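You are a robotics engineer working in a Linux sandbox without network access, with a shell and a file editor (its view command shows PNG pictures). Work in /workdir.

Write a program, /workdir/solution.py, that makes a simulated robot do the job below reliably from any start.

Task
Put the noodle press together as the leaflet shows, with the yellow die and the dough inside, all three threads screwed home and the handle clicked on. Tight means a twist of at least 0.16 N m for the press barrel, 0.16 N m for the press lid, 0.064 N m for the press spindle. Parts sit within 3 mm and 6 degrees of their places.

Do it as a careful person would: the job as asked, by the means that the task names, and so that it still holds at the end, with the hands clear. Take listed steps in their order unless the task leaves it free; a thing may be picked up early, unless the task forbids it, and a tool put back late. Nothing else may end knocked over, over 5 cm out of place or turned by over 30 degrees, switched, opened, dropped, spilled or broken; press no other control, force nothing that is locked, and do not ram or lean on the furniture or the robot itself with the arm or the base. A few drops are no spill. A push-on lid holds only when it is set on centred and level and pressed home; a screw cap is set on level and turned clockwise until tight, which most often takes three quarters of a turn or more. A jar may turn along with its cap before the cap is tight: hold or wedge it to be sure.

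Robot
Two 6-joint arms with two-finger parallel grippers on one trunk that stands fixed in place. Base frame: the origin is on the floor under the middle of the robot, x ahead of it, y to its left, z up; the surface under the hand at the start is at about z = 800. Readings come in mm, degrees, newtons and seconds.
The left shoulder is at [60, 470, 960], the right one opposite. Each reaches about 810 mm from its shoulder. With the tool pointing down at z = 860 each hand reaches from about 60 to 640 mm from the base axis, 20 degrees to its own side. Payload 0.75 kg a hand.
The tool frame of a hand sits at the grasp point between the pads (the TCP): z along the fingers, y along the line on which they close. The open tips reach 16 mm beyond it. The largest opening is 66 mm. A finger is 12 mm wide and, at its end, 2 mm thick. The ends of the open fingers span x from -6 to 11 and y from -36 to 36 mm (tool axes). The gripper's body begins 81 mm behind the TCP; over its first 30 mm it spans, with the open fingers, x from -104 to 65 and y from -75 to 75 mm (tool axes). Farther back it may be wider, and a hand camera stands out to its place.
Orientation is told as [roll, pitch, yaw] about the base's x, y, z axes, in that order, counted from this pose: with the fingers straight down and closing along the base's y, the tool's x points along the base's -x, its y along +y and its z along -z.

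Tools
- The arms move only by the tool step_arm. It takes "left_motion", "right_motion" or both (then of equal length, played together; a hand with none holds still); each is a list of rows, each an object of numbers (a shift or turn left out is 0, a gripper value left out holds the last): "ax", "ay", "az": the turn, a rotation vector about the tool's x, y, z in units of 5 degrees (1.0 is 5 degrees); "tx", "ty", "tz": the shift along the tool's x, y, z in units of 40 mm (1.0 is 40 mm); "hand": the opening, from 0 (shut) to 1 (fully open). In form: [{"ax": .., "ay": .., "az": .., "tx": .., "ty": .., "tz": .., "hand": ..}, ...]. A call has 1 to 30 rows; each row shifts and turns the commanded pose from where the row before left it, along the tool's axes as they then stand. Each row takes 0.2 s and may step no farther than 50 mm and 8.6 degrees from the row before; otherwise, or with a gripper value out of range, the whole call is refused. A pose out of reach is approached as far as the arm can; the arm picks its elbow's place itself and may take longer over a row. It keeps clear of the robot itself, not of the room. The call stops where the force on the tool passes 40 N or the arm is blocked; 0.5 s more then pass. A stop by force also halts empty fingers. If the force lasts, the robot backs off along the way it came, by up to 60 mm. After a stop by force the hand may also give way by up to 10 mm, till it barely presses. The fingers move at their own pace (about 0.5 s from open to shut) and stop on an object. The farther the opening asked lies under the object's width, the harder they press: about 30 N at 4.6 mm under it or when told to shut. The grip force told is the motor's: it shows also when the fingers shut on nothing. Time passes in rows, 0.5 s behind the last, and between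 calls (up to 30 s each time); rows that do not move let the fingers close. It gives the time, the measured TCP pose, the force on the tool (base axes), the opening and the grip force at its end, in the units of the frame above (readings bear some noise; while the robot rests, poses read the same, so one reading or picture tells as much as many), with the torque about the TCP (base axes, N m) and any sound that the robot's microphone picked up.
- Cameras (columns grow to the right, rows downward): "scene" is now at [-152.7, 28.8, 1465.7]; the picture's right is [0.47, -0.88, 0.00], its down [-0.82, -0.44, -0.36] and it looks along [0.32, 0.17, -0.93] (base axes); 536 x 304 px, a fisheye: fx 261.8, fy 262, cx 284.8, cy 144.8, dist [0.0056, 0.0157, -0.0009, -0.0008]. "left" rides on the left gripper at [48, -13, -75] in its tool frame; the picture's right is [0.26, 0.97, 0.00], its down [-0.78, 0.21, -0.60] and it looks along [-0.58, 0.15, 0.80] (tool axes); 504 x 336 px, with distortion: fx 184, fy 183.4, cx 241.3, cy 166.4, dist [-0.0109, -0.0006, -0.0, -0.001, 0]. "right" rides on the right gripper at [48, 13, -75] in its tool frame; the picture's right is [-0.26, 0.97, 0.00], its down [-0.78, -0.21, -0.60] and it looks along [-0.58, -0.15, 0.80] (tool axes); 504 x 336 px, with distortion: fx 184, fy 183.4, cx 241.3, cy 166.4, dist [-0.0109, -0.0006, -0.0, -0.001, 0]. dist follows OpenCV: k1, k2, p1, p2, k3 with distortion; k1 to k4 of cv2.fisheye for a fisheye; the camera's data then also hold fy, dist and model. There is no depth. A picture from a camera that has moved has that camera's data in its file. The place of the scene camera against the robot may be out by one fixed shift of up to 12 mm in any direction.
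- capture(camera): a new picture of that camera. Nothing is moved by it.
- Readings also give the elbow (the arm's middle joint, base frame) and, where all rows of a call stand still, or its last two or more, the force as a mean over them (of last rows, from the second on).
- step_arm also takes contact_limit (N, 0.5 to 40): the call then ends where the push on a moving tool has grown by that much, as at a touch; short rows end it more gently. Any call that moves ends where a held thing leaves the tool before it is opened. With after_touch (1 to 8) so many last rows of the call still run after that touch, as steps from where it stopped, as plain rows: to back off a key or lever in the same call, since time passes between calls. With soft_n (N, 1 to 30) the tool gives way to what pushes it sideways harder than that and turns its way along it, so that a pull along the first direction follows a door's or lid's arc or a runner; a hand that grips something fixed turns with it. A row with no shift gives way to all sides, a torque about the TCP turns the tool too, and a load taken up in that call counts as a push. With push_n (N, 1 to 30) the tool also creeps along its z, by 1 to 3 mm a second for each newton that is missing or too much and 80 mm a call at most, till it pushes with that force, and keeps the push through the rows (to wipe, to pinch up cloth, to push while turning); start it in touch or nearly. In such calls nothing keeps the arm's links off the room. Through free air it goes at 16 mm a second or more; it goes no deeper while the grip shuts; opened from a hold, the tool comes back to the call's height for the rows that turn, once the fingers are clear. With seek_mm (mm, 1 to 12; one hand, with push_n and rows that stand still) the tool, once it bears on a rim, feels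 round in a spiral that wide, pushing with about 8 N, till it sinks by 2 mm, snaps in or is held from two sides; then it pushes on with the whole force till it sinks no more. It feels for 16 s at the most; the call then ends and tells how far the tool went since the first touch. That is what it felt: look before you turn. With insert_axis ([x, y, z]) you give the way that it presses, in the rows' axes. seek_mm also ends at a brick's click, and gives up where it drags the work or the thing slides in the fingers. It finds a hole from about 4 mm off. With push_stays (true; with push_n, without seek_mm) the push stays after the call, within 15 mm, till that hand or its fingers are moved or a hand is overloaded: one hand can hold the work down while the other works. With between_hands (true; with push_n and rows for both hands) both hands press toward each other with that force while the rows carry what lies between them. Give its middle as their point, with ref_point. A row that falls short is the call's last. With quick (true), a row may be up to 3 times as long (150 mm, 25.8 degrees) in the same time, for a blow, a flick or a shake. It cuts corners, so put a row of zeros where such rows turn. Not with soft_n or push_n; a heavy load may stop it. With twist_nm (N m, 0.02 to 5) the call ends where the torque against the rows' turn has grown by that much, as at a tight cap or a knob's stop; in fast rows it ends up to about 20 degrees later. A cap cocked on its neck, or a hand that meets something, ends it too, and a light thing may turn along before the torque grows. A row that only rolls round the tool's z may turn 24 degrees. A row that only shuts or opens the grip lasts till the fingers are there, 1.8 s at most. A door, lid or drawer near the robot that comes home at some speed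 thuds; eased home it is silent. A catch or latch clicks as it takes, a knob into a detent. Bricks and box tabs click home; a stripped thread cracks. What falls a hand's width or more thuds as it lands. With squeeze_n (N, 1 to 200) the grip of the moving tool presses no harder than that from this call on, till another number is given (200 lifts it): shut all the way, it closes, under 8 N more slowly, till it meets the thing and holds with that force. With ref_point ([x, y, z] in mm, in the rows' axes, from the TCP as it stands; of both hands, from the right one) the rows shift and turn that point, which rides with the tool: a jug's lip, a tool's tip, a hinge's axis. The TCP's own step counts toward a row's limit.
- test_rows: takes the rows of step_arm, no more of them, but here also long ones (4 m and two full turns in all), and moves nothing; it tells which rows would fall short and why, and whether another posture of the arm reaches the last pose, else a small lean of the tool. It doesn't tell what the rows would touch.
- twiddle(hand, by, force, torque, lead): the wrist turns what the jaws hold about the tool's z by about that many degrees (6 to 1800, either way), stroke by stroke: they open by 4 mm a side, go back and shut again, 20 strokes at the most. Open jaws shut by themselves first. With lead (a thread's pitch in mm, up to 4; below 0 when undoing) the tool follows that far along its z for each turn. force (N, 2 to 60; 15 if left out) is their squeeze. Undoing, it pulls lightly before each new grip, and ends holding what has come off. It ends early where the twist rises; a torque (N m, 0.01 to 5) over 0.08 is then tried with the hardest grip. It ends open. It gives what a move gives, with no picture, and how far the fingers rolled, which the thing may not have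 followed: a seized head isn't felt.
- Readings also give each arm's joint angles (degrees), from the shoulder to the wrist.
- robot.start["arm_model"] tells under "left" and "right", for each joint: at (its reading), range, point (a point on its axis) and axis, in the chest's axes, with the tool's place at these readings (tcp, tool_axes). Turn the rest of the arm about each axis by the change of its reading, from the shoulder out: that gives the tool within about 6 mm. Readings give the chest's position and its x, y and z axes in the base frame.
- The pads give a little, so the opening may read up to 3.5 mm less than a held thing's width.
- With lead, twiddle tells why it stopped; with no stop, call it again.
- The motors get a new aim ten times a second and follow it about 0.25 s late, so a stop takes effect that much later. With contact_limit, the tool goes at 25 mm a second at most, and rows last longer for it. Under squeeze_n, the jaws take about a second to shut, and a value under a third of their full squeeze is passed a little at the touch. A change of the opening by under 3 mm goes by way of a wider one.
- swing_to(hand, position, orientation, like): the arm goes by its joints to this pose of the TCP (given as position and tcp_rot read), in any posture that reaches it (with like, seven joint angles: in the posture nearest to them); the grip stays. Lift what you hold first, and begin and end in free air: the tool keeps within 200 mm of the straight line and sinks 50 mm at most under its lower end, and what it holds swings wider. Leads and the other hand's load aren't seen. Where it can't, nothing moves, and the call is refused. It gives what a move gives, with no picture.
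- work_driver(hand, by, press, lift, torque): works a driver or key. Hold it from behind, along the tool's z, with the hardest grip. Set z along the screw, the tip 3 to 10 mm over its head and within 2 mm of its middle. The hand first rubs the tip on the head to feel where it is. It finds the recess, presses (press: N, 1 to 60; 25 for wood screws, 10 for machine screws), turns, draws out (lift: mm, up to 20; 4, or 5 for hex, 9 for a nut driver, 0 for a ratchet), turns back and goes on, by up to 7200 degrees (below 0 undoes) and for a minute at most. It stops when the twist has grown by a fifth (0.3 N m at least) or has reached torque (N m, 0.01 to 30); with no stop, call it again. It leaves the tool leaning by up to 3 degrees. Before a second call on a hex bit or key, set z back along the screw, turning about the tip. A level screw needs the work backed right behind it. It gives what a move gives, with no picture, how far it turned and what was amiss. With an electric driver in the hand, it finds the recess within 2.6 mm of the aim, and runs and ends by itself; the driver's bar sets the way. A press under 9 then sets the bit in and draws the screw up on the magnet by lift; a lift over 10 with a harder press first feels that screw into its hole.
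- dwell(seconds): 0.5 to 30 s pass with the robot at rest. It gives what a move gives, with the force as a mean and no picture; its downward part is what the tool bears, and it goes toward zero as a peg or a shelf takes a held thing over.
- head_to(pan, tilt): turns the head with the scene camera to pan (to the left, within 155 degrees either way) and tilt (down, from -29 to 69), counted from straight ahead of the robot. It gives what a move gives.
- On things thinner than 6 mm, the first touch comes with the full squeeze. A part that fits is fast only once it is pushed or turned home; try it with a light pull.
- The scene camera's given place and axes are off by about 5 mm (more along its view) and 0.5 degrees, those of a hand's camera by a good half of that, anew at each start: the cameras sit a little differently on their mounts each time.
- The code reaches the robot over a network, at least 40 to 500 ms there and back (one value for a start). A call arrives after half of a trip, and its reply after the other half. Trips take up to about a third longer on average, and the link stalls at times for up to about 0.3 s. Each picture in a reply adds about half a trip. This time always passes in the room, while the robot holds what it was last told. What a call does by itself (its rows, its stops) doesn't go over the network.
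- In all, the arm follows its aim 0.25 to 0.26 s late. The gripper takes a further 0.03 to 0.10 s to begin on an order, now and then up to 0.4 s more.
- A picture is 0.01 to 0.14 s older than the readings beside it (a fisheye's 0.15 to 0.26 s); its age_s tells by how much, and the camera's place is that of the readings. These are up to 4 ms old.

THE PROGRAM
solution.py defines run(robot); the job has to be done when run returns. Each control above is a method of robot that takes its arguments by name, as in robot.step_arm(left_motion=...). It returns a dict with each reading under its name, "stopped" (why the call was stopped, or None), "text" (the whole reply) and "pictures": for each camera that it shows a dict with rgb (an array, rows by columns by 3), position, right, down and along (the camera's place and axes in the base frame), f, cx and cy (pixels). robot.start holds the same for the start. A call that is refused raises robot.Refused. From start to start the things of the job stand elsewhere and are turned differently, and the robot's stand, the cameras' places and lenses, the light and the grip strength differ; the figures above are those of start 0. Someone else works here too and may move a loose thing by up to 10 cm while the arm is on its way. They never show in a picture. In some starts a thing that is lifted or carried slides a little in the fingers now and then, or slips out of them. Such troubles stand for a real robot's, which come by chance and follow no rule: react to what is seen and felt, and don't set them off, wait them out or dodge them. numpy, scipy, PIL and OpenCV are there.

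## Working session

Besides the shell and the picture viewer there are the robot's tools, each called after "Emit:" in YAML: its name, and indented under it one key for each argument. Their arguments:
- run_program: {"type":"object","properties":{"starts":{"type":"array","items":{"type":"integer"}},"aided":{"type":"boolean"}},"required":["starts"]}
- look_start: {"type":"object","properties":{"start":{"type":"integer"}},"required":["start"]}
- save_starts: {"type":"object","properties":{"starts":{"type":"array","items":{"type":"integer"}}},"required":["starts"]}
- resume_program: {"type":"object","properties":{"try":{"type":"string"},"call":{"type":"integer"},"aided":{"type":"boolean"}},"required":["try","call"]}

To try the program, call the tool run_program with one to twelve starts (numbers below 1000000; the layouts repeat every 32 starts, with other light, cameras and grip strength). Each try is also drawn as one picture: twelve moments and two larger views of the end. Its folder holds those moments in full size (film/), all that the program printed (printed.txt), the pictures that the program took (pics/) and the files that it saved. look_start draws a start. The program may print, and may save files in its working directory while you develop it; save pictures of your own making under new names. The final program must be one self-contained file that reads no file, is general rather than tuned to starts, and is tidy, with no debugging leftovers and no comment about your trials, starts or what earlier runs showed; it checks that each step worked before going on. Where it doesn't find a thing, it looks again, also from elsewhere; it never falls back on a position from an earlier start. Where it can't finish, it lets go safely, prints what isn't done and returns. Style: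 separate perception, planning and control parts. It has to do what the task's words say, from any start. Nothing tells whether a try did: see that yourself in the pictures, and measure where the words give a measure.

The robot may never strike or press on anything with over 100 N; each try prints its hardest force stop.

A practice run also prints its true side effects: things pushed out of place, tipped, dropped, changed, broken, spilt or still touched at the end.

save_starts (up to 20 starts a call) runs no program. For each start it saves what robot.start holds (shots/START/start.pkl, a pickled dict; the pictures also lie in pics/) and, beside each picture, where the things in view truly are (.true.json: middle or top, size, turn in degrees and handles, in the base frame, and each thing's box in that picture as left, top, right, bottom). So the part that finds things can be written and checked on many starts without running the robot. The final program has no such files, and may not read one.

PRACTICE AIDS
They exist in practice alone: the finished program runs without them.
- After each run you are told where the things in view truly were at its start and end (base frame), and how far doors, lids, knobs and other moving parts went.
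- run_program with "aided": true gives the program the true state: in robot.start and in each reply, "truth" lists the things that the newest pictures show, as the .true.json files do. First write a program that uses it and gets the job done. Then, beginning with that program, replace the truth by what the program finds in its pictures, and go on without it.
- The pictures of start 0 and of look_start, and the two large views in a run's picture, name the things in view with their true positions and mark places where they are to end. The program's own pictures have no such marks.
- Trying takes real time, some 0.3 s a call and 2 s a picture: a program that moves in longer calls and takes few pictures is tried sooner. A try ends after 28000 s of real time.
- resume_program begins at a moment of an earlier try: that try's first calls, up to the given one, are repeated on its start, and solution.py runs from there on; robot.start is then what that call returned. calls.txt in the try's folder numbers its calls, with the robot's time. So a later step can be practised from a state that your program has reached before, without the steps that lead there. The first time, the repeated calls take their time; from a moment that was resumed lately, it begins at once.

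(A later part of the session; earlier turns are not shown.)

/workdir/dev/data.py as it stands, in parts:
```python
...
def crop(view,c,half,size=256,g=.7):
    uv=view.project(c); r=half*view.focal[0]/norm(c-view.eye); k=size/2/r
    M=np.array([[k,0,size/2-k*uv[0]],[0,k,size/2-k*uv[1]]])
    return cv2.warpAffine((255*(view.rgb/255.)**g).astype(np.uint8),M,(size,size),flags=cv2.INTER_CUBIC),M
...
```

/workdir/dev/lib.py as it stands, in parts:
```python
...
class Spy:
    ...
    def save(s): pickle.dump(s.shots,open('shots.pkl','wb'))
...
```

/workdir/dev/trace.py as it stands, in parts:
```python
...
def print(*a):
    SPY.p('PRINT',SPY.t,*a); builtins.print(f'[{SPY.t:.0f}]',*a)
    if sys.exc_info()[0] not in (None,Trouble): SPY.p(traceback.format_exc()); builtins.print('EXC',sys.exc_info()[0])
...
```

```bash
cd /workdir && dev/s 034_start136 'carry_out lid' 'screw lid' 90
```

```text
> carry_out lid t=522.3
@63 examine lid r60 s0.86 [492.5 -124.6 815.2] t0 T[487 -131 816] t0 y-10 z0
direct 1.84 right w26 lean30 tool-tilt30 hd-35
@64 refine pick n1 s0.94 sh0.98 d[1.1 -0.4 -0.3 0.1 -0.4 0] 
refine pick n3 s0.89 sh1.00 d[0 0 0 0.1 0.1 0] 
approach True [0.1 1.3 1.4 -0.4 0.1 0] 
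@65 PRINT 560.9 lid: it slipped out of the fingers
> carry_out lid t=565.3
@67 examine lid r60 s0.90 [489.7 -124.7 815] t1 T[485 -132 816] t0 y-12 z0
direct 1.84 right w26 lean30 tool-tilt30 hd-33
@68 refine pick n1 s0.93 sh0.99 d[0.2 0 -0.1 0 -0.3 0] 
refine pick n3 s0.91 sh1.00 d[0 0.2 0.1 0.4 0 0] 
approach True [0 0.3 -0.1 -0.2 0 0.4] 
@69 refit_held lid s0.84 sh0.70 d[-1.4 0.3 0.9 0.9 0.1 -0] [488.6 -126.1 858.7] t2 T[484 -133 860] t1 y-12 z44 
> set_on lid t=595
@70 refit_held lid s0.85 sh0.67 d[-2 -0.3 -5.3 -0.9 3.9 -0.1] [337.3 68.7 998.3] t4 T[335 65 998] t3 y58 z181 
find_press s0.84 sh0.46 d[-0.2 -0.1 0.1 0.2 -0.5 0.2]
sight rel[-1.9 -0.3 182.3] t3.4
@71 refit_held lid s0.82 sh0.67 d[0.2 -0.1 -0.4 -0.6 -0.4 0] [342.7 65.3 993.4] t0 T[341 62 994] t0 y57 z178 
find_press s0.88 sh0.48 d[-0.6 -0.2 0.4 0.1 -0.4 0.1]
sight rel[2.4 -4.8 177.3] t0.5
lower 169.2 (to 160) miss[0.3 0.8] touch[344.7 64.2 1003.9] 
@72 refit_held lid s0.81 sh0.68 d[0.6 -0.5 -0.3 -0.4 -0.6 -0] [343.4 63.8 984.5] t1 T[342 60 986] t0 y58 z170 
find_press s0.87 sh0.50 d[-0.2 -0.2 0 0.1 -0.4 -0]
sight rel[3 -5.9 168.6] t0.6
lower 169.6 (to 160) miss[-0.9 -0.5] touch[339.2 69.3 1004.4] 
@73 refit_held lid s0.83 sh0.68 d[0.5 -0.3 -0.6 -0.3 -1 -0] [337.7 69.4 984.4] t1 T[337 65 986] t1 y57 z170 
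find_press s0.85 sh0.49 d[-0.2 0.3 0.1 0 -0.3 -0]
sight rel[-2.2 -0.4 168.5] t0.8 
lower 168.4 (to 160) miss[-0.7 -0.1] touch[340.1 70.2 1004.2] 
@74 refit_held lid s0.82 sh0.63 d[-0.1 0 0.1 0.1 0 0] [338.4 69.5 984.3] t0 T[337 66 986] t1 y57 z170 
find_press s0.86 sh0.48 d[-0.3 -0.2 0 0 -0.5 0]
sight rel[-1.1 0 168.4] t0.1
lower 166.2 (to 160) miss[1.5 0.3] touch[340.7 69.7 1001.3] 
@75 refit_held lid s0.81 sh0.68 d[-0.2 -0.3 0.1 -0.5 0.2 0] [339.2 69 983.3] t1 T[338 65 984] t1 y58 z169 
find_press s0.85 sh0.49 d[-0.4 -0.1 0.2 0.1 -0.4 -0]
sight rel[-0.2 -0.2 167.2] t1 
@76 find_press s0.87 sh0.56 d[-0.1 -0.2 0.4 0.2 -0.2 -0.1]
find_on_press lid s0.82 sh0.95 [-0.6 0.7 164.8] t1.2 T[338 66 983] t0 y58 z167 
> screw lid t=639.7
```

View /workdir/runs/034_start136/film.png

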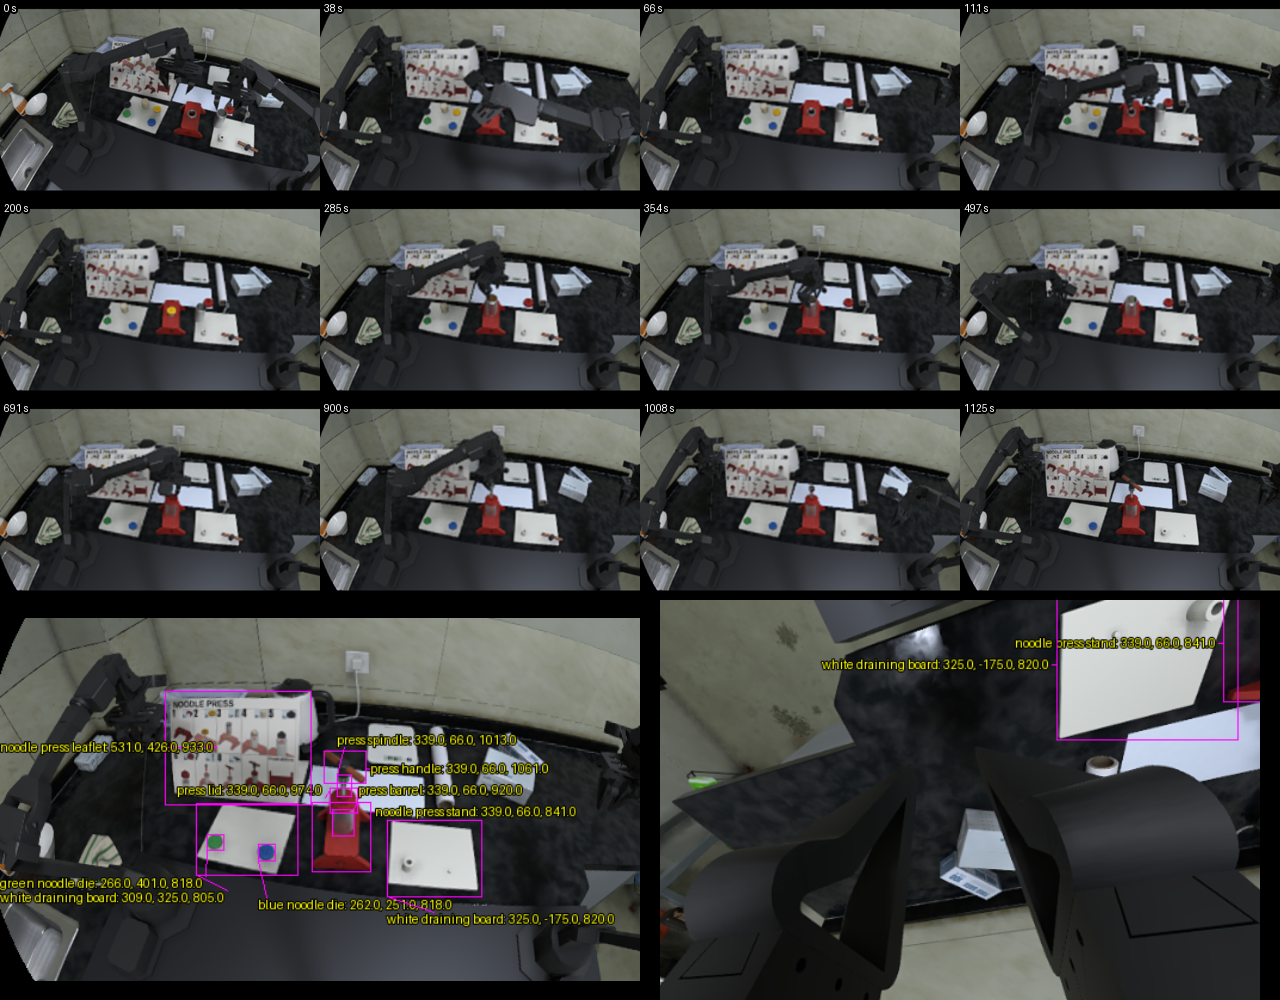

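```bash
cd /workdir && ls runs/034_start136/film | head -20; python3 - <<'E'
from PIL import Image
import glob
fs=sorted(glob.glob('/workdir/runs/034_start136/film/*'))
print(fs)
ims=[Image.open(f) for f in fs[:8]]
print(ims[0].size)
W,H=ims[0].size
out=Image.new('RGB',(2*640,2*400))
for k,i in enumerate((2,3,4,5)):
    im=ims[i]
    c=im.crop((int(W*0.1),int(H*0.1),int(W*0.6),int(H*0.65))).resize((640,400),Image.LANCZOS)
    out.paste(c,((k%2)*640,(k//2)*400))
out.save('/workdir/dev/m.png')
E
dev/l 034_start136 170 | sed -n '1,/carry_out barrel/p' | cut -c1-170 | head -120
```

```text
00_0s.png
01_38s.png
02_66s.png
03_111s.png
04_200s.png
05_285s.png
06_354s.png
07_497s.png
08_691s.png
09_900s.png
10_1008s.png
11_1125s.png
['/workdir/runs/034_start136/film/00_0s.png', '/workdir/runs/034_start136/film/01_38s.png', '/workdir/runs/034_start136/film/02_66s.png', '/workdir/runs/034_start136/film/03_111s.png', '/workdir/runs/034_start136/film/04_200s.png', '/workdir/runs/034_start136/film/05_285s.png', '/workdir/runs/034_start136/film/06_354s.png', '/workdir/runs/034_start136/film/07_497s.png', '/workdir/runs/034_start136/film/08_691s.png', '/workdir/runs/034_start136/film/09_900s.png', '/workdir/runs/034_start136/film/10_1008s.png', '/workdir/runs/034_start136/film/11_1125s.png']
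(640, 400)
@2 find_large stand s0.76 [357.1 74 809] y5 cpu6.4
find_large leaflet s0.89 [540.4 429.2 824.4] y2 cpu2.5
@7 find_press s0.87 sh0.85 d[-17.3 -34.9 -20 -2.7 1.3 -2.6]
@8 find_press s0.89 sh0.92 d[-1.9 2 2.2 1.1 0.2 1.3]
@9 find_press s0.92 sh0.88 d[-0.5 -0.6 0.2 0 -0.1 0.2]
@10 find_press s0.87 sh0.93 d[1.7 0.4 -1.3 0.3 0.5 0.6]
@11 find_press s0.90 sh0.82 d[-0.5 -0.1 0.1 0.5 0.3 -0.2]
@16 find_press s0.88 sh0.89 d[-20.6 5.8 -17.2 0.9 0.8 -1.2]
@17 find_press s0.82 sh0.92 d[0.2 -1.5 2 -0.4 0.6 -0.1]
@18 find_press s0.88 sh0.87 d[-0.4 1.4 -1.5 0.9 0.2 -0.2]
@19 find_press s0.87 sh0.89 d[1.1 -0.5 1.6 -0.1 -0.2 -0.5]
@20 find_press s0.92 sh0.77 d[-0.1 0 0.2 -0.6 -0.2 -0]
__init__ edge 192 cpu2.1
find die s0.92 [349.9 259.5 817.1] t4 T[350 256 818] t0 y-48 z10 cpu2.6
find lid s0.62 [493.1 -122.9 816.7] t1 T[487 -131 816] t0 y-10 z0 cpu5.2
find handle s0.61 [267.3 -242.2 822.5] t1 T[260 -246 826] t0 y-104 z10 cpu5.5
find barrel s0.71 [369.8 -71.1 858.9] t0 T[365 -76 860] t0 y136 z10 cpu9.9
find dough s0.80 [352.1 329.1 834.6] t3 T[354 327 835] t0 y-76 z10 cpu5.9
find piston s0.64 [324.8 434.6 819.5] t4 T[327 431 822] t0 y-95 z10 cpu8.7
find spindle s0.56 [424.6 -212.8 854] t0 T[417 -218 856] t0 y-127 z10 cpu8
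find holder s0.61 [281.2 -101 821.1] t2 cpu0.7
> carry_out die t=110.6 cpu=75
@22 examine die r60 s0.98 [352.2 260.5 816.2] t2 T[350 256 818] t0 y-48 z10 cpu2.3
direct 0.93 left w44 lean0 tool-tilt0 hd8 cpu6.4
@23 refine pick n1 s0.98 sh1.00 d[0.8 -0.5 0.9 0.8 -0.3 -0] 
refine pick n3 s0.98 sh1.00 d[0.2 0.3 -0.3 1.6 -0.3 -0] 
approach True [0.5 0.2 0.5 0.1 -0.2 0.2] 
@24 refit_held die s0.92 sh0.85 d[-1 -0.3 1.7 -0.6 -1.6 -0] [349.8 259.2 867.5] t1 T[349 255 867] t1 y-48 z59 
> set_on die t=174.7 cpu=89
@25 refit_held die s0.89 sh0.85 d[-0.1 -0.1 0.1 -0.5 0 -0] [340.2 74.4 912.5] t0 T[337 70 914] t2 y-37 z105 
find_press s0.88 sh0.53 d[0.5 0.2 -0.1 0.7 -0.1 -0]
sight rel[-1.5 4.5 104.9] t0.8 cpu0.5
@26 refit_held die s0.91 sh0.85 d[-0.1 -0.1 0 -0.3 0.1 0] [343.2 67.4 898.1] t0 T[340 63 899] t2 y-36 z90 
find_press s0.84 sh0.50 d[-0.1 -0.2 0.1 0.8 -0.2 0]
sight rel[0.7 -2.6 90.4] t0.5 cpu0.5
lowest_level 76 
 #66 186 step {L: 6 contact: 4} [337.7 62.6 898.7] [0.4 1.6 -55.4] F [1 -0.4 -2.5] T [-0.1 -0.08 0.02] o 42.5 33 STOP5: touch
bears False z899 
 #68 188.6 step {L: 3 contact: 4} [338.1 62.6 897.1] [0.4 1.8 -55.4] F [-0.5 0.5 -0.9] T [-0.03 -0.04 -0.02] o 42.5 33.2 STOP3: touch
bears True z898.8 
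lower 76.6 (to 70) miss[0 -1] touch[343.2 69.6 887.9] 
@27 refit_held die s0.91 sh0.84 d[-0.3 0.3 0.1 0.4 0.7 -0] [342.9 69.6 884.6] t1 T[339 65 886] t2 y-37 z77 
find_press s0.88 sh0.45 d[0 -0.1 0 0.6 -0.3 0]
sight rel[0.5 -0.5 76.9] t0.5 cpu0.6
> release 
@28 find_press s0.82 sh0.54 d[-0.1 0 0.2 -0.4 -0.2 -0.1]
find_on_press die s0.99 sh0.81 [-0.1 -0.5 75.2] t2.2 T[339 65 884] t0 y-36 z76 
> carry_out barrel t=195 cpu=92
```

View /workdir/dev/m.png

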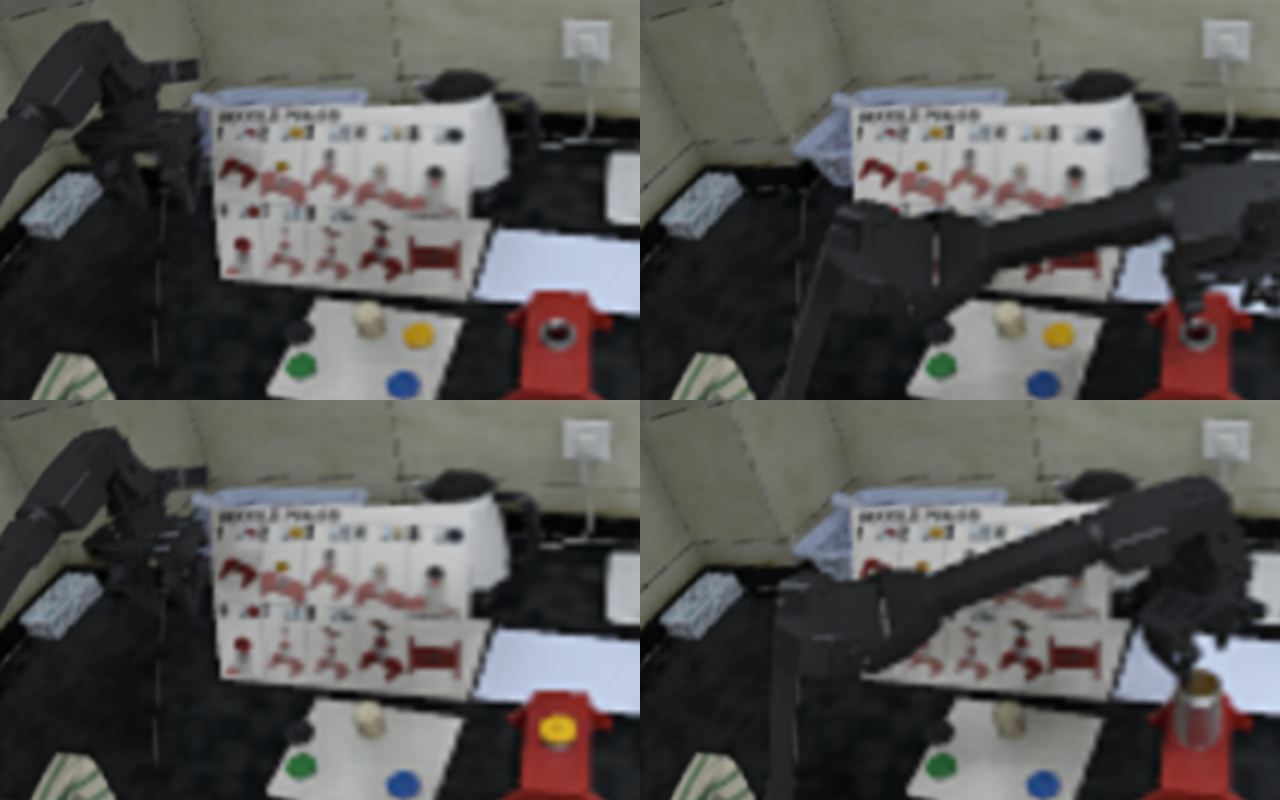

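```bash
cd /workdir && python3 - <<'E'
from PIL import Image, ImageDraw
import glob
fs=sorted(glob.glob('/workdir/runs/034_start136/film/*'))
out=Image.new('RGB',(4*320,3*260))
for k,f in enumerate(fs):
    im=Image.open(f)
    c=im.crop((40,70,360,330)).resize((320,260),Image.LANCZOS)
    ImageDraw.Draw(c).text((2,2),f.split('/')[-1],fill=(255,255,0))
    out.paste(c,((k%4)*320,(k//4)*260))
out.save('/workdir/dev/m.png')
E
ls runs/034_start136 runs/034_start136/pics | head -20; grep -n "leaflet" runs/034_start136/log.txt | cut -c1-200 | head
```

```text
runs/034_start136:
cal.pkl
calls.txt
film
film.png
log.txt
pics
printed.txt
shots.pkl
solution.py

runs/034_start136/pics:
000_left.json
000_left.png
000_right.json
000_right.png
000_scene.json
000_scene.png
002_right.json
002_right.png
10:find_large leaflet s0.89 [540.4 429.2 824.4] y2 cpu2.5
```

View /workdir/dev/m.png

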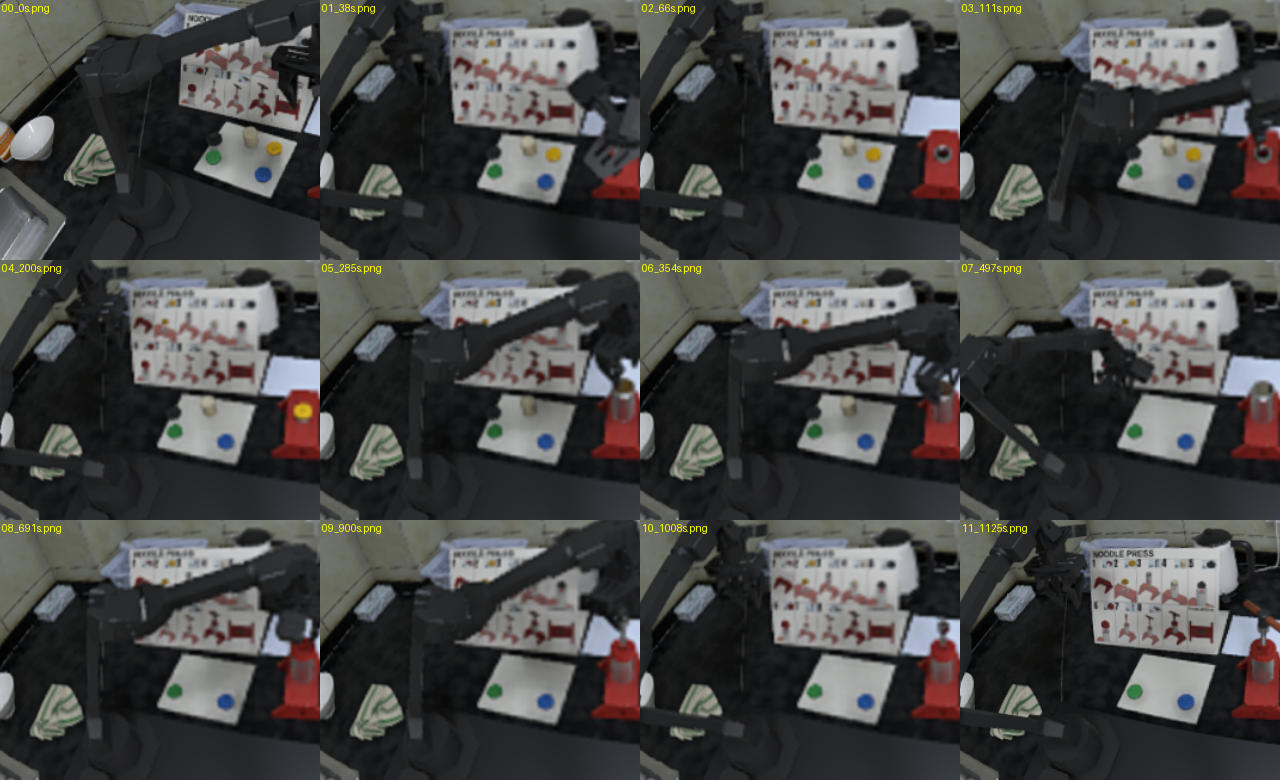

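```bash
cd /workdir && ls runs/034_start136/pics | grep scene; python3 - <<'E'
from PIL import Image, ImageDraw
import glob
fs=sorted(glob.glob('/workdir/runs/034_start136/film/*'))
out=Image.new('RGB',(1280,800))
out.paste(Image.open(fs[0]),(0,0))
out.paste(Image.open(fs[1]),(640,0))
out.paste(Image.open(fs[-1]),(640,400))
out.paste(Image.open('/workdir/runs/034_start136/pics/000_left.png').resize((600,400)),(0,400))
out.save('/workdir/dev/m.png')
E
grep -n '^  #' runs/034_start136/log.txt | head -12 | cut -c1-200
```

```text
000_scene.json
000_scene.png
010_scene.json
010_scene.png
1:  #1 1.7 dwel {'seconds': 1} [261.1, 123.1, 1099.0] [0.8, 0.6, -0.2] F [-1.5, 3.0, -1.5] T [-0.05, -0.07, 0.01] o 65.9 0.0  
2:  #2 capture right 0
3:  #3 capture left 1
4:  #4 6.8 step {'left_mo': 14} [269.5, 469.0, 1136.0] [-0.8, -1.3, -0.1] F [2.9, 0.1, 0.9] T [0.02, -0.11, 0.06] o 65.9 0.1  
5:  #5 10.6 step {'right_m': 14} [268.6, -472.5, 1136.2] [0.7, -1.3, -0.2] F [2.6, 1.1, 2.4] T [-0.06, -0.02, -0.03] o 65.9 0.0  
6:  #6 head_to {'pan': 8, 'tilt': 46}
7:  #7 13.2 dwel {'seconds': 0.5} [268.3, 469.3, 1136.1] [-0.7, -1.3, -0.1] F [2.2, -0.6, 1.4] T [-0.01, 0.02, -0.01] o 65.9 0.2  
8:  #8 capture scene 2
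11:  #9 24.5 step {'right_m': 6} [293.2, -418.3, 1144.7] [0.3, 8.6, 0.3] F [-2.5, -1.1, -3.7] T [0.01, -0.1, -0.01] o 65.9 0.0  
12:  #10 capture right 3
13:  #11 27.4 step {'right_m': 8} [289.5, -418.8, 1149.8] [0.8, -23.9, -0.4] F [1.1, -0.3, 2.7] T [-0.01, 0.1, -0.01] o 65.9 0.1  
14:  #12 capture right 4
```

View /workdir/dev/m.png

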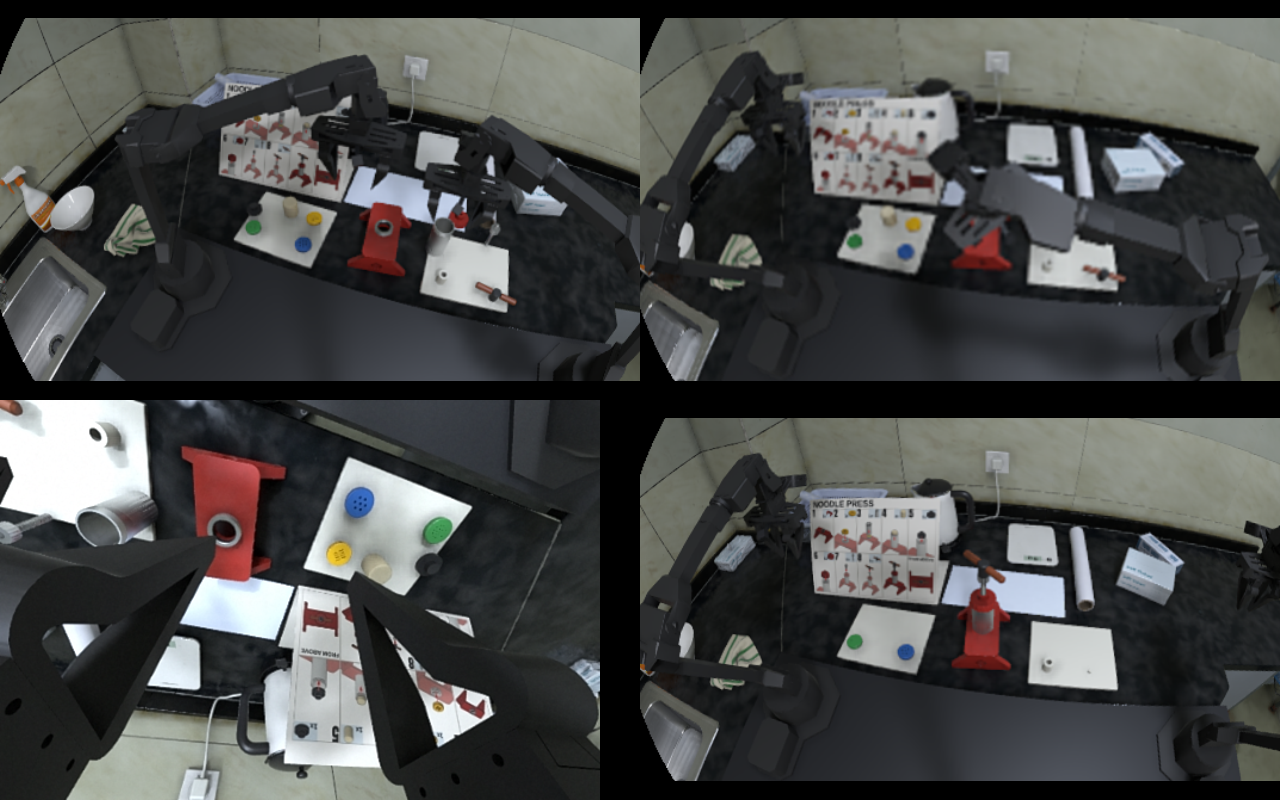

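```bash
cd /workdir && sed -n '/carry_out lid t=522/,/set_on lid/p' runs/034_start136/log.txt | cut -c1-190 | head -70; cat src/e_planning.py | sed -n '1,200p'
```

```text
> carry_out lid t=522.3 cpu=140
  #234 527.5 step {'left_mo': 15} [271.0, 464.3, 1131.0] [-2.0, -1.3, -2.0] F [2.6, 0.1, 2.6] T [0.05, -0.09, 0.01] o 28.4 0.0  
  #235 532.0 step {'right_m': 14} [450.2, -183.2, 943.3] [0.9, -11.4, 36.2] F [-2.6, -2.6, 0.8] T [-0.06, 0.11, -0.02] o 65.9 0.0  
  #236 capture right 62
  #237 538.3 step {'right_m': 19} [506.2, -150.5, 913.7] [-8.9, -11.7, 147.1] F [-5.6, -2.3, -1.1] T [0.05, -0.07, -0.02] o 65.9 0.1  
  #238 capture right 63
examine lid r60 s0.86 [ 492.5 -124.6  815.2] t0 T[ 487 -131  816] t0 y-10 z0 cpu2.3
direct 1.84 right w26 lean30 tool-tilt30 hd-35 cpu4.3
  #239 546.4 step {'right_m': 1} [507.1, -149.6, 914.1] [-9.3, -11.8, 147.3] F [0.6, 0.5, 0.7] T [-0.08, 0.08, 0.03] o 43.9 0.0  
  #240 549.5 step {'right_m': 10} [468.0, -124.5, 877.8] [1.8, 30.0, 142.7] F [0.1, 1.0, 1.3] T [-0.06, 0.09, -0.06] o 43.9 0.0  
  #241 capture right 64
refine pick n1 s0.94 sh0.98 d[ 1.1 -0.4 -0.3  0.1 -0.4  0. ] 
refine pick n3 s0.89 sh1.00 d[-0.   0.  -0.   0.1  0.1  0. ] 
  #242 551.4 step {'right_m': 2} [473.8, -127.9, 866.9] [2.3, 30.0, 142.5] F [-3.2, -3.9, 0.7] T [-0.05, 0.07, -0.05] o 43.9 0.1  
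  #243 552.4 step {'right_m': 1} [477.9, -128.0, 860.9] [1.2, 29.8, 142.3] F [0.5, -0.3, 0.1] T [-0.04, 0.06, -0.05] o 43.9 0.1  
  #244 554.3 step {'right_m': 6, 'contact': 6} [481.4, -132.7, 846.5] [2.3, 29.7, 142.9] F [0.4, -0.4, 1.7] T [-0.08, 0.06, -0.07] o 43.9 0.1  
  #245 555.7 step {'right_m': 3, 'contact': 6} [484.1, -134.9, 841.0] [2.0, 30.0, 142.4] F [1.1, 0.6, 1.8] T [-0.07, 0.02, -0.03] o 43.9 0.0  
  #246 556.9 step {'right_m': 2, 'contact': 6} [485.9, -137.4, 837.5] [2.3, 30.0, 142.5] F [-1.5, -1.8, 1.6] T [-0.08, 0.04, -0.05] o 43.9 0.1  
approach True [ 0.1  1.3  1.4 -0.4  0.1  0. ] 
  #247 558.6 step {'right_m': 1} [485.9, -137.0, 837.0] [2.5, 29.7, 143.0] F [-3.3, -3.1, 1.7] T [0.06, -0.08, 0.07] o 23.4 32.7  
  #248 560.9 step {'right_m': 5} [484.2, -137.6, 882.6] [3.2, 29.3, 142.9] F [-0.9, -0.1, 0.9] T [-0.05, -0.02, -0.03] o 0.0 26.3 stopped in row 5 (right hand): the held thing left the tool;
  #249 capture right 65
PRINT 560.9 lid: it slipped out of the fingers
> recover 
  #250 562.5 dwel {'seconds': 0.5} [269.0, 464.2, 1129.9] [-2.1, -1.1, -1.9] F [0.5, 0.3, 0.2] T [0.02, 0.07, 0.01] o 28.4 0.0  
  #251 563.9 step {'right_m': 3} [470.3, -130.5, 901.6] [4.2, 29.5, 143.4] F [0.2, -0.6, -1.9] T [0.05, -0.07, 0.06] o 0.0 25.4  
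  #252 565.3 step {'right_m': 1} [469.8, -129.7, 902.8] [4.0, 29.3, 143.3] F [0.8, 1.4, -1.0] T [0.02, -0.05, 0.0] o 65.9 0.1  
> carry_out lid t=565.3 cpu=150
  #253 569.8 step {'right_m': 12} [470.3, -183.1, 955.8] [-8.9, -9.2, 86.7] F [4.0, 4.2, 0.4] T [-0.1, 0.04, 0.05] o 65.9 0.0  
  #254 capture right 66
  #255 575.1 step {'right_m': 16} [434.8, -105.0, 886.5] [28.1, 38.0, -165.5] F [-0.9, -1.1, 1.5] T [-0.06, 0.03, -0.06] o 65.9 0.0  
  #256 capture right 67
examine lid r60 s0.90 [ 489.7 -124.7  815. ] t1 T[ 485 -132  816] t0 y-12 z0 cpu2.1
direct 1.84 right w26 lean30 tool-tilt30 hd-33 cpu3.3
  #257 582.1 step {'right_m': 1} [434.8, -104.7, 886.0] [28.2, 37.9, -165.2] F [-1.2, -2.2, 1.0] T [0.05, 0.04, 0.02] o 43.9 0.0  
  #258 584.7 step {'right_m': 8} [465.0, -125.7, 876.4] [2.3, 29.5, 144.2] F [-2.8, -4.1, 0.5] T [0.08, -0.06, 0.1] o 43.9 0.0  
  #259 capture right 68
refine pick n1 s0.93 sh0.99 d[ 0.2 -0.  -0.1  0.  -0.3  0. ] 
refine pick n3 s0.91 sh1.00 d[0.  0.2 0.1 0.4 0.  0. ] 
  #260 586.5 step {'right_m': 2} [472.7, -127.2, 866.7] [1.6, 29.8, 144.2] F [-0.8, -0.8, 1.9] T [-0.06, 0.06, -0.04] o 43.9 0.0  
  #261 587.5 step {'right_m': 1} [473.8, -129.4, 861.3] [1.7, 29.9, 144.3] F [0.5, 1.0, 1.8] T [0.02, 0.07, -0.07] o 43.9 0.1  
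  #262 589.5 step {'right_m': 6, 'contact': 6} [480.0, -135.0, 848.0] [1.7, 29.8, 144.4] F [0.0, 0.4, 2.6] T [-0.05, 0.08, -0.06] o 43.9 0.0  
  #263 590.9 step {'right_m': 3, 'contact': 6} [481.9, -136.5, 841.1] [2.2, 29.8, 144.6] F [-3.4, -3.3, 1.3] T [-0.03, 0.09, -0.09] o 43.9 0.0  
  #264 592.1 step {'right_m': 2, 'contact': 6} [483.5, -137.3, 838.7] [1.9, 29.8, 143.8] F [-3.2, -3.8, 0.9] T [-0.06, 0.07, -0.05] o 43.9 0.1  
approach True [-0.   0.3 -0.1 -0.2 -0.   0.4] 
  #265 593.2 step {'right_m': 1} [485.1, -136.2, 838.8] [1.7, 29.8, 143.7] F [-4.1, -4.6, 0.8] T [0.09, -0.04, 0.01] o 23.4 33.3  
  #266 595.0 step {'right_m': 5} [482.6, -138.1, 882.0] [2.7, 29.5, 144.0] F [0.3, -0.2, -2.9] T [0.03, -0.06, 0.08] o 23.4 32.7  
  #267 capture right 69
refit_held lid s0.84 sh0.70 d[-1.4  0.3  0.9  0.9  0.1 -0. ] [ 488.6 -126.1  858.7] t2 T[ 484 -133  860] t1 y-12 z44 
> set_on lid t=595.0 cpu=159


# ======================================================================================
# Planning
# ======================================================================================

PLENTY = 40.0       # clearances beyond this are not told apart
STROKE = 252.0      # how far the wrist turns in one go
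STANDOFF = 45.0     # from how far back a part is approached


@lru_cache(maxsize=None)
def gripper_skin(opening):
    """Points on the gripper in the tool's frame, densest at the fingertips."""
    blades = fingers(opening)
    tips = np.vstack([blade.skin(4) for blade in blades[::2]])
    return np.vstack([tips[tips[:, 2] > -8]] + [blade.skin(13) for blade in blades] + [part.skin(26) for part in PALM])


def clearance(points, solids):
    """For each point, how far it is from the solids."""
    gaps = np.full(len(points), 2 * PLENTY)
    low, high = points.min(0), points.max(0)
    for solid in solids:
        middle, radius = solid.ball
        if norm(middle - np.clip(middle, low, high)) < radius + 2 * PLENTY:
            near = ((points - middle) ** 2).sum(1) < (radius + 2 * PLENTY) ** 2
            gaps[near] = np.minimum(gaps[near], solid.distance(points[near]))
    return gaps


def aimed(bearing, lean, spin=0.0):
    """The orientation of a tool that points down, leans towards a bearing and is rolled about itself."""
    return turn(Z, bearing) @ turn(Y, -lean) @ DOWN @ turn(Z, spin)


def cheapest(options, surcharge):
    """Of (cost, option) pairs, the best once a surcharge is added that is slow to work out."""
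    best = (np.inf, None)
    for cost, option in sorted(options, key=lambda pair: pair[0]):
        if cost >= best[0]:
            break
        best = min(best, (cost + surcharge(option), option), key=lambda pair: pair[0])
    return best


class Reach:
    """Tells where one arm can go, and by which way."""
    FOREARM = 32.0
    LEVERS = np.array([7, 9, 7, 5.4, 5.4, 5.4])     # mm at the tool for each degree of a joint
    FIELD = np.array([1.25, 0.87])      # half the picture's width and height, over the focal length
    SIGHT = unit([-0.31, 0, 0.95])      # in the tool's frame: the camera looks this way over the fingertips

    def __init__(self, side, calibration):
        self.side, self.calibration, self.arm = side, calibration, calibration.arms[side]

    def joints(self, tool):
        q = self.calibration.joints(self.side, tool)
        return q if q is not None and self.arm.room(q) > 2 else None

    def strain(self, q):
        """How poorly the arm is placed for fine work: stretched, near a joint's end or with a straight wrist."""
        return (2.0 * ramp(q[2] - self.arm.crank, 50, 12) ** 2 + 1.5 * ramp(self.arm.room(q), 12, 0) ** 2
                + 2.0 * ramp(abs(q[4]), 28, 5) ** 2 + (q[3] / 90) ** 2 + 0.2 * (q[5] / 180) ** 2)

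    def effort(self, *tools):
        """The greatest strain on a short way through those poses."""
        postures = []
        for tool in tools:
            postures.append(self.joints(tool))
            if postures[-1] is None or np.abs(postures[-1] - postures[0]).max() > 45:
                return np.inf
        return max(self.strain(q) for q in postures)

    def gap(self, q, opening, obstacles, load=None):
        """The clearance of the forearm, the gripper and its load (points in the tool's frame)."""
        elbow, wrist, tool = self.arm.links(q + self.calibration.errors(self.side, q))
        skin = gripper_skin(2 * round(opening / 2))
        points = apply(tool, skin if load is None else np.vstack([skin, load]))
        return min(clearance(points, obstacles + TRUNK).min(), PLENTY,
                   clearance(np.linspace(elbow, wrist, 8), obstacles).min() - self.FOREARM)

    def crowding(self, tool, opening, things, floor):
        """The cost of working that near to the things and the floor; farther from the tips, more room is needed."""
        skin, q = gripper_skin(2 * round(opening / 2)), self.joints(tool)
        if q is None:
            return np.inf
        points = apply(tool, skin)
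        needed = 1.5 + 0.09 * np.linalg.norm(skin[:, ::2] - PINCH[:3:2, 3], axis=1)
        aside, above = clearance(points, things + TRUNK), points[:, 2] - floor(points)
        elbow, wrist, _ = self.arm.links(q + self.calibration.errors(self.side, q))
        forearm = np.linspace(elbow, wrist, 8)
        arm = min(clearance(forearm, things + TRUNK).min(), forearm[:, 2].min() - COUNTER - 28) - self.FOREARM - 12
        share = (np.minimum(aside, above) / needed).min()
        if share < 0.3 or arm < 0:
            return np.inf
        aside, above = min((aside - needed).min(), arm), above - needed
        return (1.5 * ramp(aside, 14, 0) ** 2 + 0.6 * ramp(above[skin[:, 2] < -20].min(), 20, 0) + ramp(above.min(), 3, 0)
                + (share < 1) * (3 + 8 * (1 - share)))

    def sight(self, tool, points, screens):
        """The share of the points that the hand's camera has in its picture, not hidden by the screens."""
        camera = tool @ self.calibration.mounts[self.side]
        own = apply(inv(camera), points)
        seen = (np.abs(own[:, :2]) < own[:, 2:] * self.FIELD).all(1)
        return np.mean(seen & (np.min([solid.entry(camera[:3, 3], points) for solid in screens], 0) > 1))

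    def between(self, start, goal, pace, eased=False):
        """Joint readings from start (left out) to goal, no joint moving the tool by much more than pace in each.

        An eased way begins and ends gently: the shoulder is slower off the mark than the elbow, which makes the hand dip.
        """
        travel = norm(self.arm.forward(goal)[:3, 3] - self.arm.forward(start)[:3, 3])
        count = int(np.ceil(max((np.abs(goal - start) * self.LEVERS).max() / pace, travel / pace, 1))) + 2 * eased
        speeds = np.minimum(np.arange(1, count + 1) / 4, np.arange(count, 0, -1) / 2).clip(0, 1) if eased else np.ones(count)
        return list(start + np.outer(np.cumsum(speeds) / speeds.sum(), goal - start))

    def raised(self, q, height, drawn):
        """Readings with the tool lifted to a height and drawn in at least that far; it tilts if the wrist comes to its end."""
        tool = self.calibration.tool(self.side, q)
        inward = unit((self.arm.shoulder - tool[:3, 3]) * [1, 1, 0])
        for further in (0, 15, 30, 60, 100, 150):
            lifted = self.calibration.joints(self.side, pose(inward * (drawn + further) + Z * max(height - tool[2, 3], 0)) @ tool)
            if lifted is not None and np.abs(lifted - q)[3:].max() < 90:
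                lifted[3:] = lifted.clip(self.arm.low + 3, self.arm.high - 3)[3:]
                if self.arm.room(lifted) > 2:
                    return lifted
        return None

    def route(self, start, goal, opening, obstacles, load=None, margin=25.0):
        """Corner postures of the lowest way to the goal that keeps the margin, else of the clearest; or None."""
        ends = [self.calibration.tool(self.side, q)[:3, 3] for q in (start, goal)]
        end_gaps = [self.gap(q, opening, obstacles, load) for q in (start, goal)]

        def spare(corners, beat):
            least = np.inf
            for a, b in zip([start] + corners, corners):
                for q in self.between(a, b, 25):
                    place = self.calibration.tool(self.side, q)[:3, 3]
                    wanted = min([margin] + [gap - 3 + 0.15 * norm(place - end) for gap, end in zip(end_gaps, ends)])
                    least = min(least, self.gap(q, opening, obstacles, load) - wanted)
                    if least < beat:
                        return least
            return least

        top = max(end[2] for end in ends)
        options = [[goal]]
        for drawn, height in product((0, 90), top + np.array([0, 40, 90, 150, 230, 320])):
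            up, down = self.raised(start, height, drawn), self.raised(goal, height, drawn)
            lift, sink = (self.raised(q, min(height, end[2] + 90), 0) for q, end in zip((start, goal), ends))
            options.append([lift, up, down, sink, goal] if drawn else [up, down, goal])
        best, most = None, -0.6 * margin
        for corners in options:
            corners = [q for q in corners if q is not None]
            if (least := spare(corners, most)) > most:
                best, most = corners, least
                if most >= 0:
                    break
        return best

    def viewpoints(self, target, distance, obstacles, screens, start, earlier=(), slant=33.0):
        """Postures from which the camera sees the target, the best first; earlier lines of sight are shunned."""
        bearing = heading(target - self.arm.shoulder)
        around = target + 12 * np.array([X, -X, Y, -Y])
        options = []
        for swung, lean, spin in product((0, -30, 30, -60, 60), (-15, 0, 15, 30, 45, 60), (0, -50, 50, -100, 100, -150, 150)):
            tool = aimed(bearing + swung, lean, spin)
            sight = tool[:3, :3] @ self.SIGHT
            eye = target - sight * distance
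            tool[:3, 3] = eye - tool[:3, :3] @ self.calibration.mounts[self.side][:3, 3]
            q = self.joints(tool)
            if q is not None:
                alike = sum(4 * ramp(angle_between(sight, other), 50, 0) ** 2 for other in earlier)
                hidden = np.mean(np.min([solid.entry(eye, around) for solid in screens] + [np.ones(4)], 0) < 0.9)
                cost = ((angle_between(sight, -Z) - slant) / 18) ** 2 + np.abs(q - start).max() / 150
                options.append((cost + alike + 12 * hidden + 0.5 * self.strain(q), q))
        for _, q in sorted(options, key=lambda option: option[0]):
            if self.gap(q, MAX_OPENING, obstacles) > 22:
                yield q


@dataclass
class Grasp:
    """A planned pick: the part's pose is turned about its axis so that the grip applies as it stands."""
    side: str
    where: np.ndarray
    grip: Grip

    @property
    def tool(self):
        return self.where @ self.grip.tool

    @property
    def opening(self):
        return min(MAX_OPENING, self.grip.width + 18)


@lru_cache(maxsize=None)
def fits_round(part, grip):
    """Whether the fingers can get to a grip and close on it without meeting the part elsewhere."""
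```

```bash
cd /workdir && cat dev/sh.py | head -30; python3 dev/sh.py 034_start136 62 63 64 65 66 67 68 69 raw; python3 - <<'E'
from PIL import Image, ImageDraw
import glob
fs=sorted(glob.glob('/workdir/runs/034_start136/film/*'))
out=Image.new('RGB',(4*320,3*200))
for k,f in enumerate(fs):
    im=Image.open(f)
    c=im.crop((400,110,600,235)).resize((320,200),Image.LANCZOS)
    ImageDraw.Draw(c).text((2,2),f.split('/')[-1],fill=(255,255,0))
    out.paste(c,((k%4)*320,(k//4)*200))
out.save('/workdir/dev/m2.png')
E
```

```text
"""sh.py RUN i j k ... [raw] [z=half_mm]: shots with their fits -> dev/m.png"""
from lib import *
def unp(d):
    s=Solid.__new__(Solid); s.__dict__.update(d); return s
def shots(run): return pickle.load(open(sorted(glob.glob(f'/workdir/runs/{run}*'))[0]+'/shots.pkl','rb'))
def vw(s):
    if 'camera' not in s: return View(s['pic'],told_pose(s['pic']))
    return View(s['pic'],s['camera'],placed(fingers(s['opening']),s['tool']))
if __name__=='__main__':
    S=shots(sys.argv[1]); ims=[]; idx=[int(a) for a in sys.argv[2:] if a.lstrip('-').isdigit()]
    zoom=[float(a[2:]) for a in sys.argv if a.startswith('z=')]
    for i in idx:
        s=S[i]; v=vw(s); sc=1.25 if len(idx)>1 else 2.4
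        M=np.array([[sc,0,sc/2-.5],[0,sc,sc/2-.5]]); size=(int(v.size[0]*sc),int(v.size[1]*sc))
        if zoom and s['fits']:
            n,sol,w=s['fits'][-1 if 'first' not in sys.argv else 0]; sol=[unp(d) for d in sol]
            c=apply(v.camera@w,np.mean([x.ball[0] for x in sol],0)); uv=v.project(c); k=200/(zoom[0]*v.focal[0]/norm(c-v.eye))
            M=np.array([[k,0,200-k*uv[0]],[0,k,200-k*uv[1]]]); size=(400,400)
        im=cv2.warpAffine((255*(v.rgb/255.)**.7).astype(np.uint8),M,size,flags=cv2.INTER_CUBIC)
        if 'raw' not in sys.argv:
            for n,sol,w in s['fits']:
                l=outline(v,[unp(d) for d in sol],v.camera@w)
                for u,t in l.uv@M[:,:2].T+M[:,2]: cv2.circle(im,(int(u*16),int(t*16)),10,(0,255,255) if n=='press' else (0,255,0),-1,cv2.LINE_AA,4)
        cv2.putText(im,str(i),(4,16),0,.55,(255,255,0),1); ims.append(im)
    tile(ims,3 if zoom else 2 if len(ims)>1 else 1)
```

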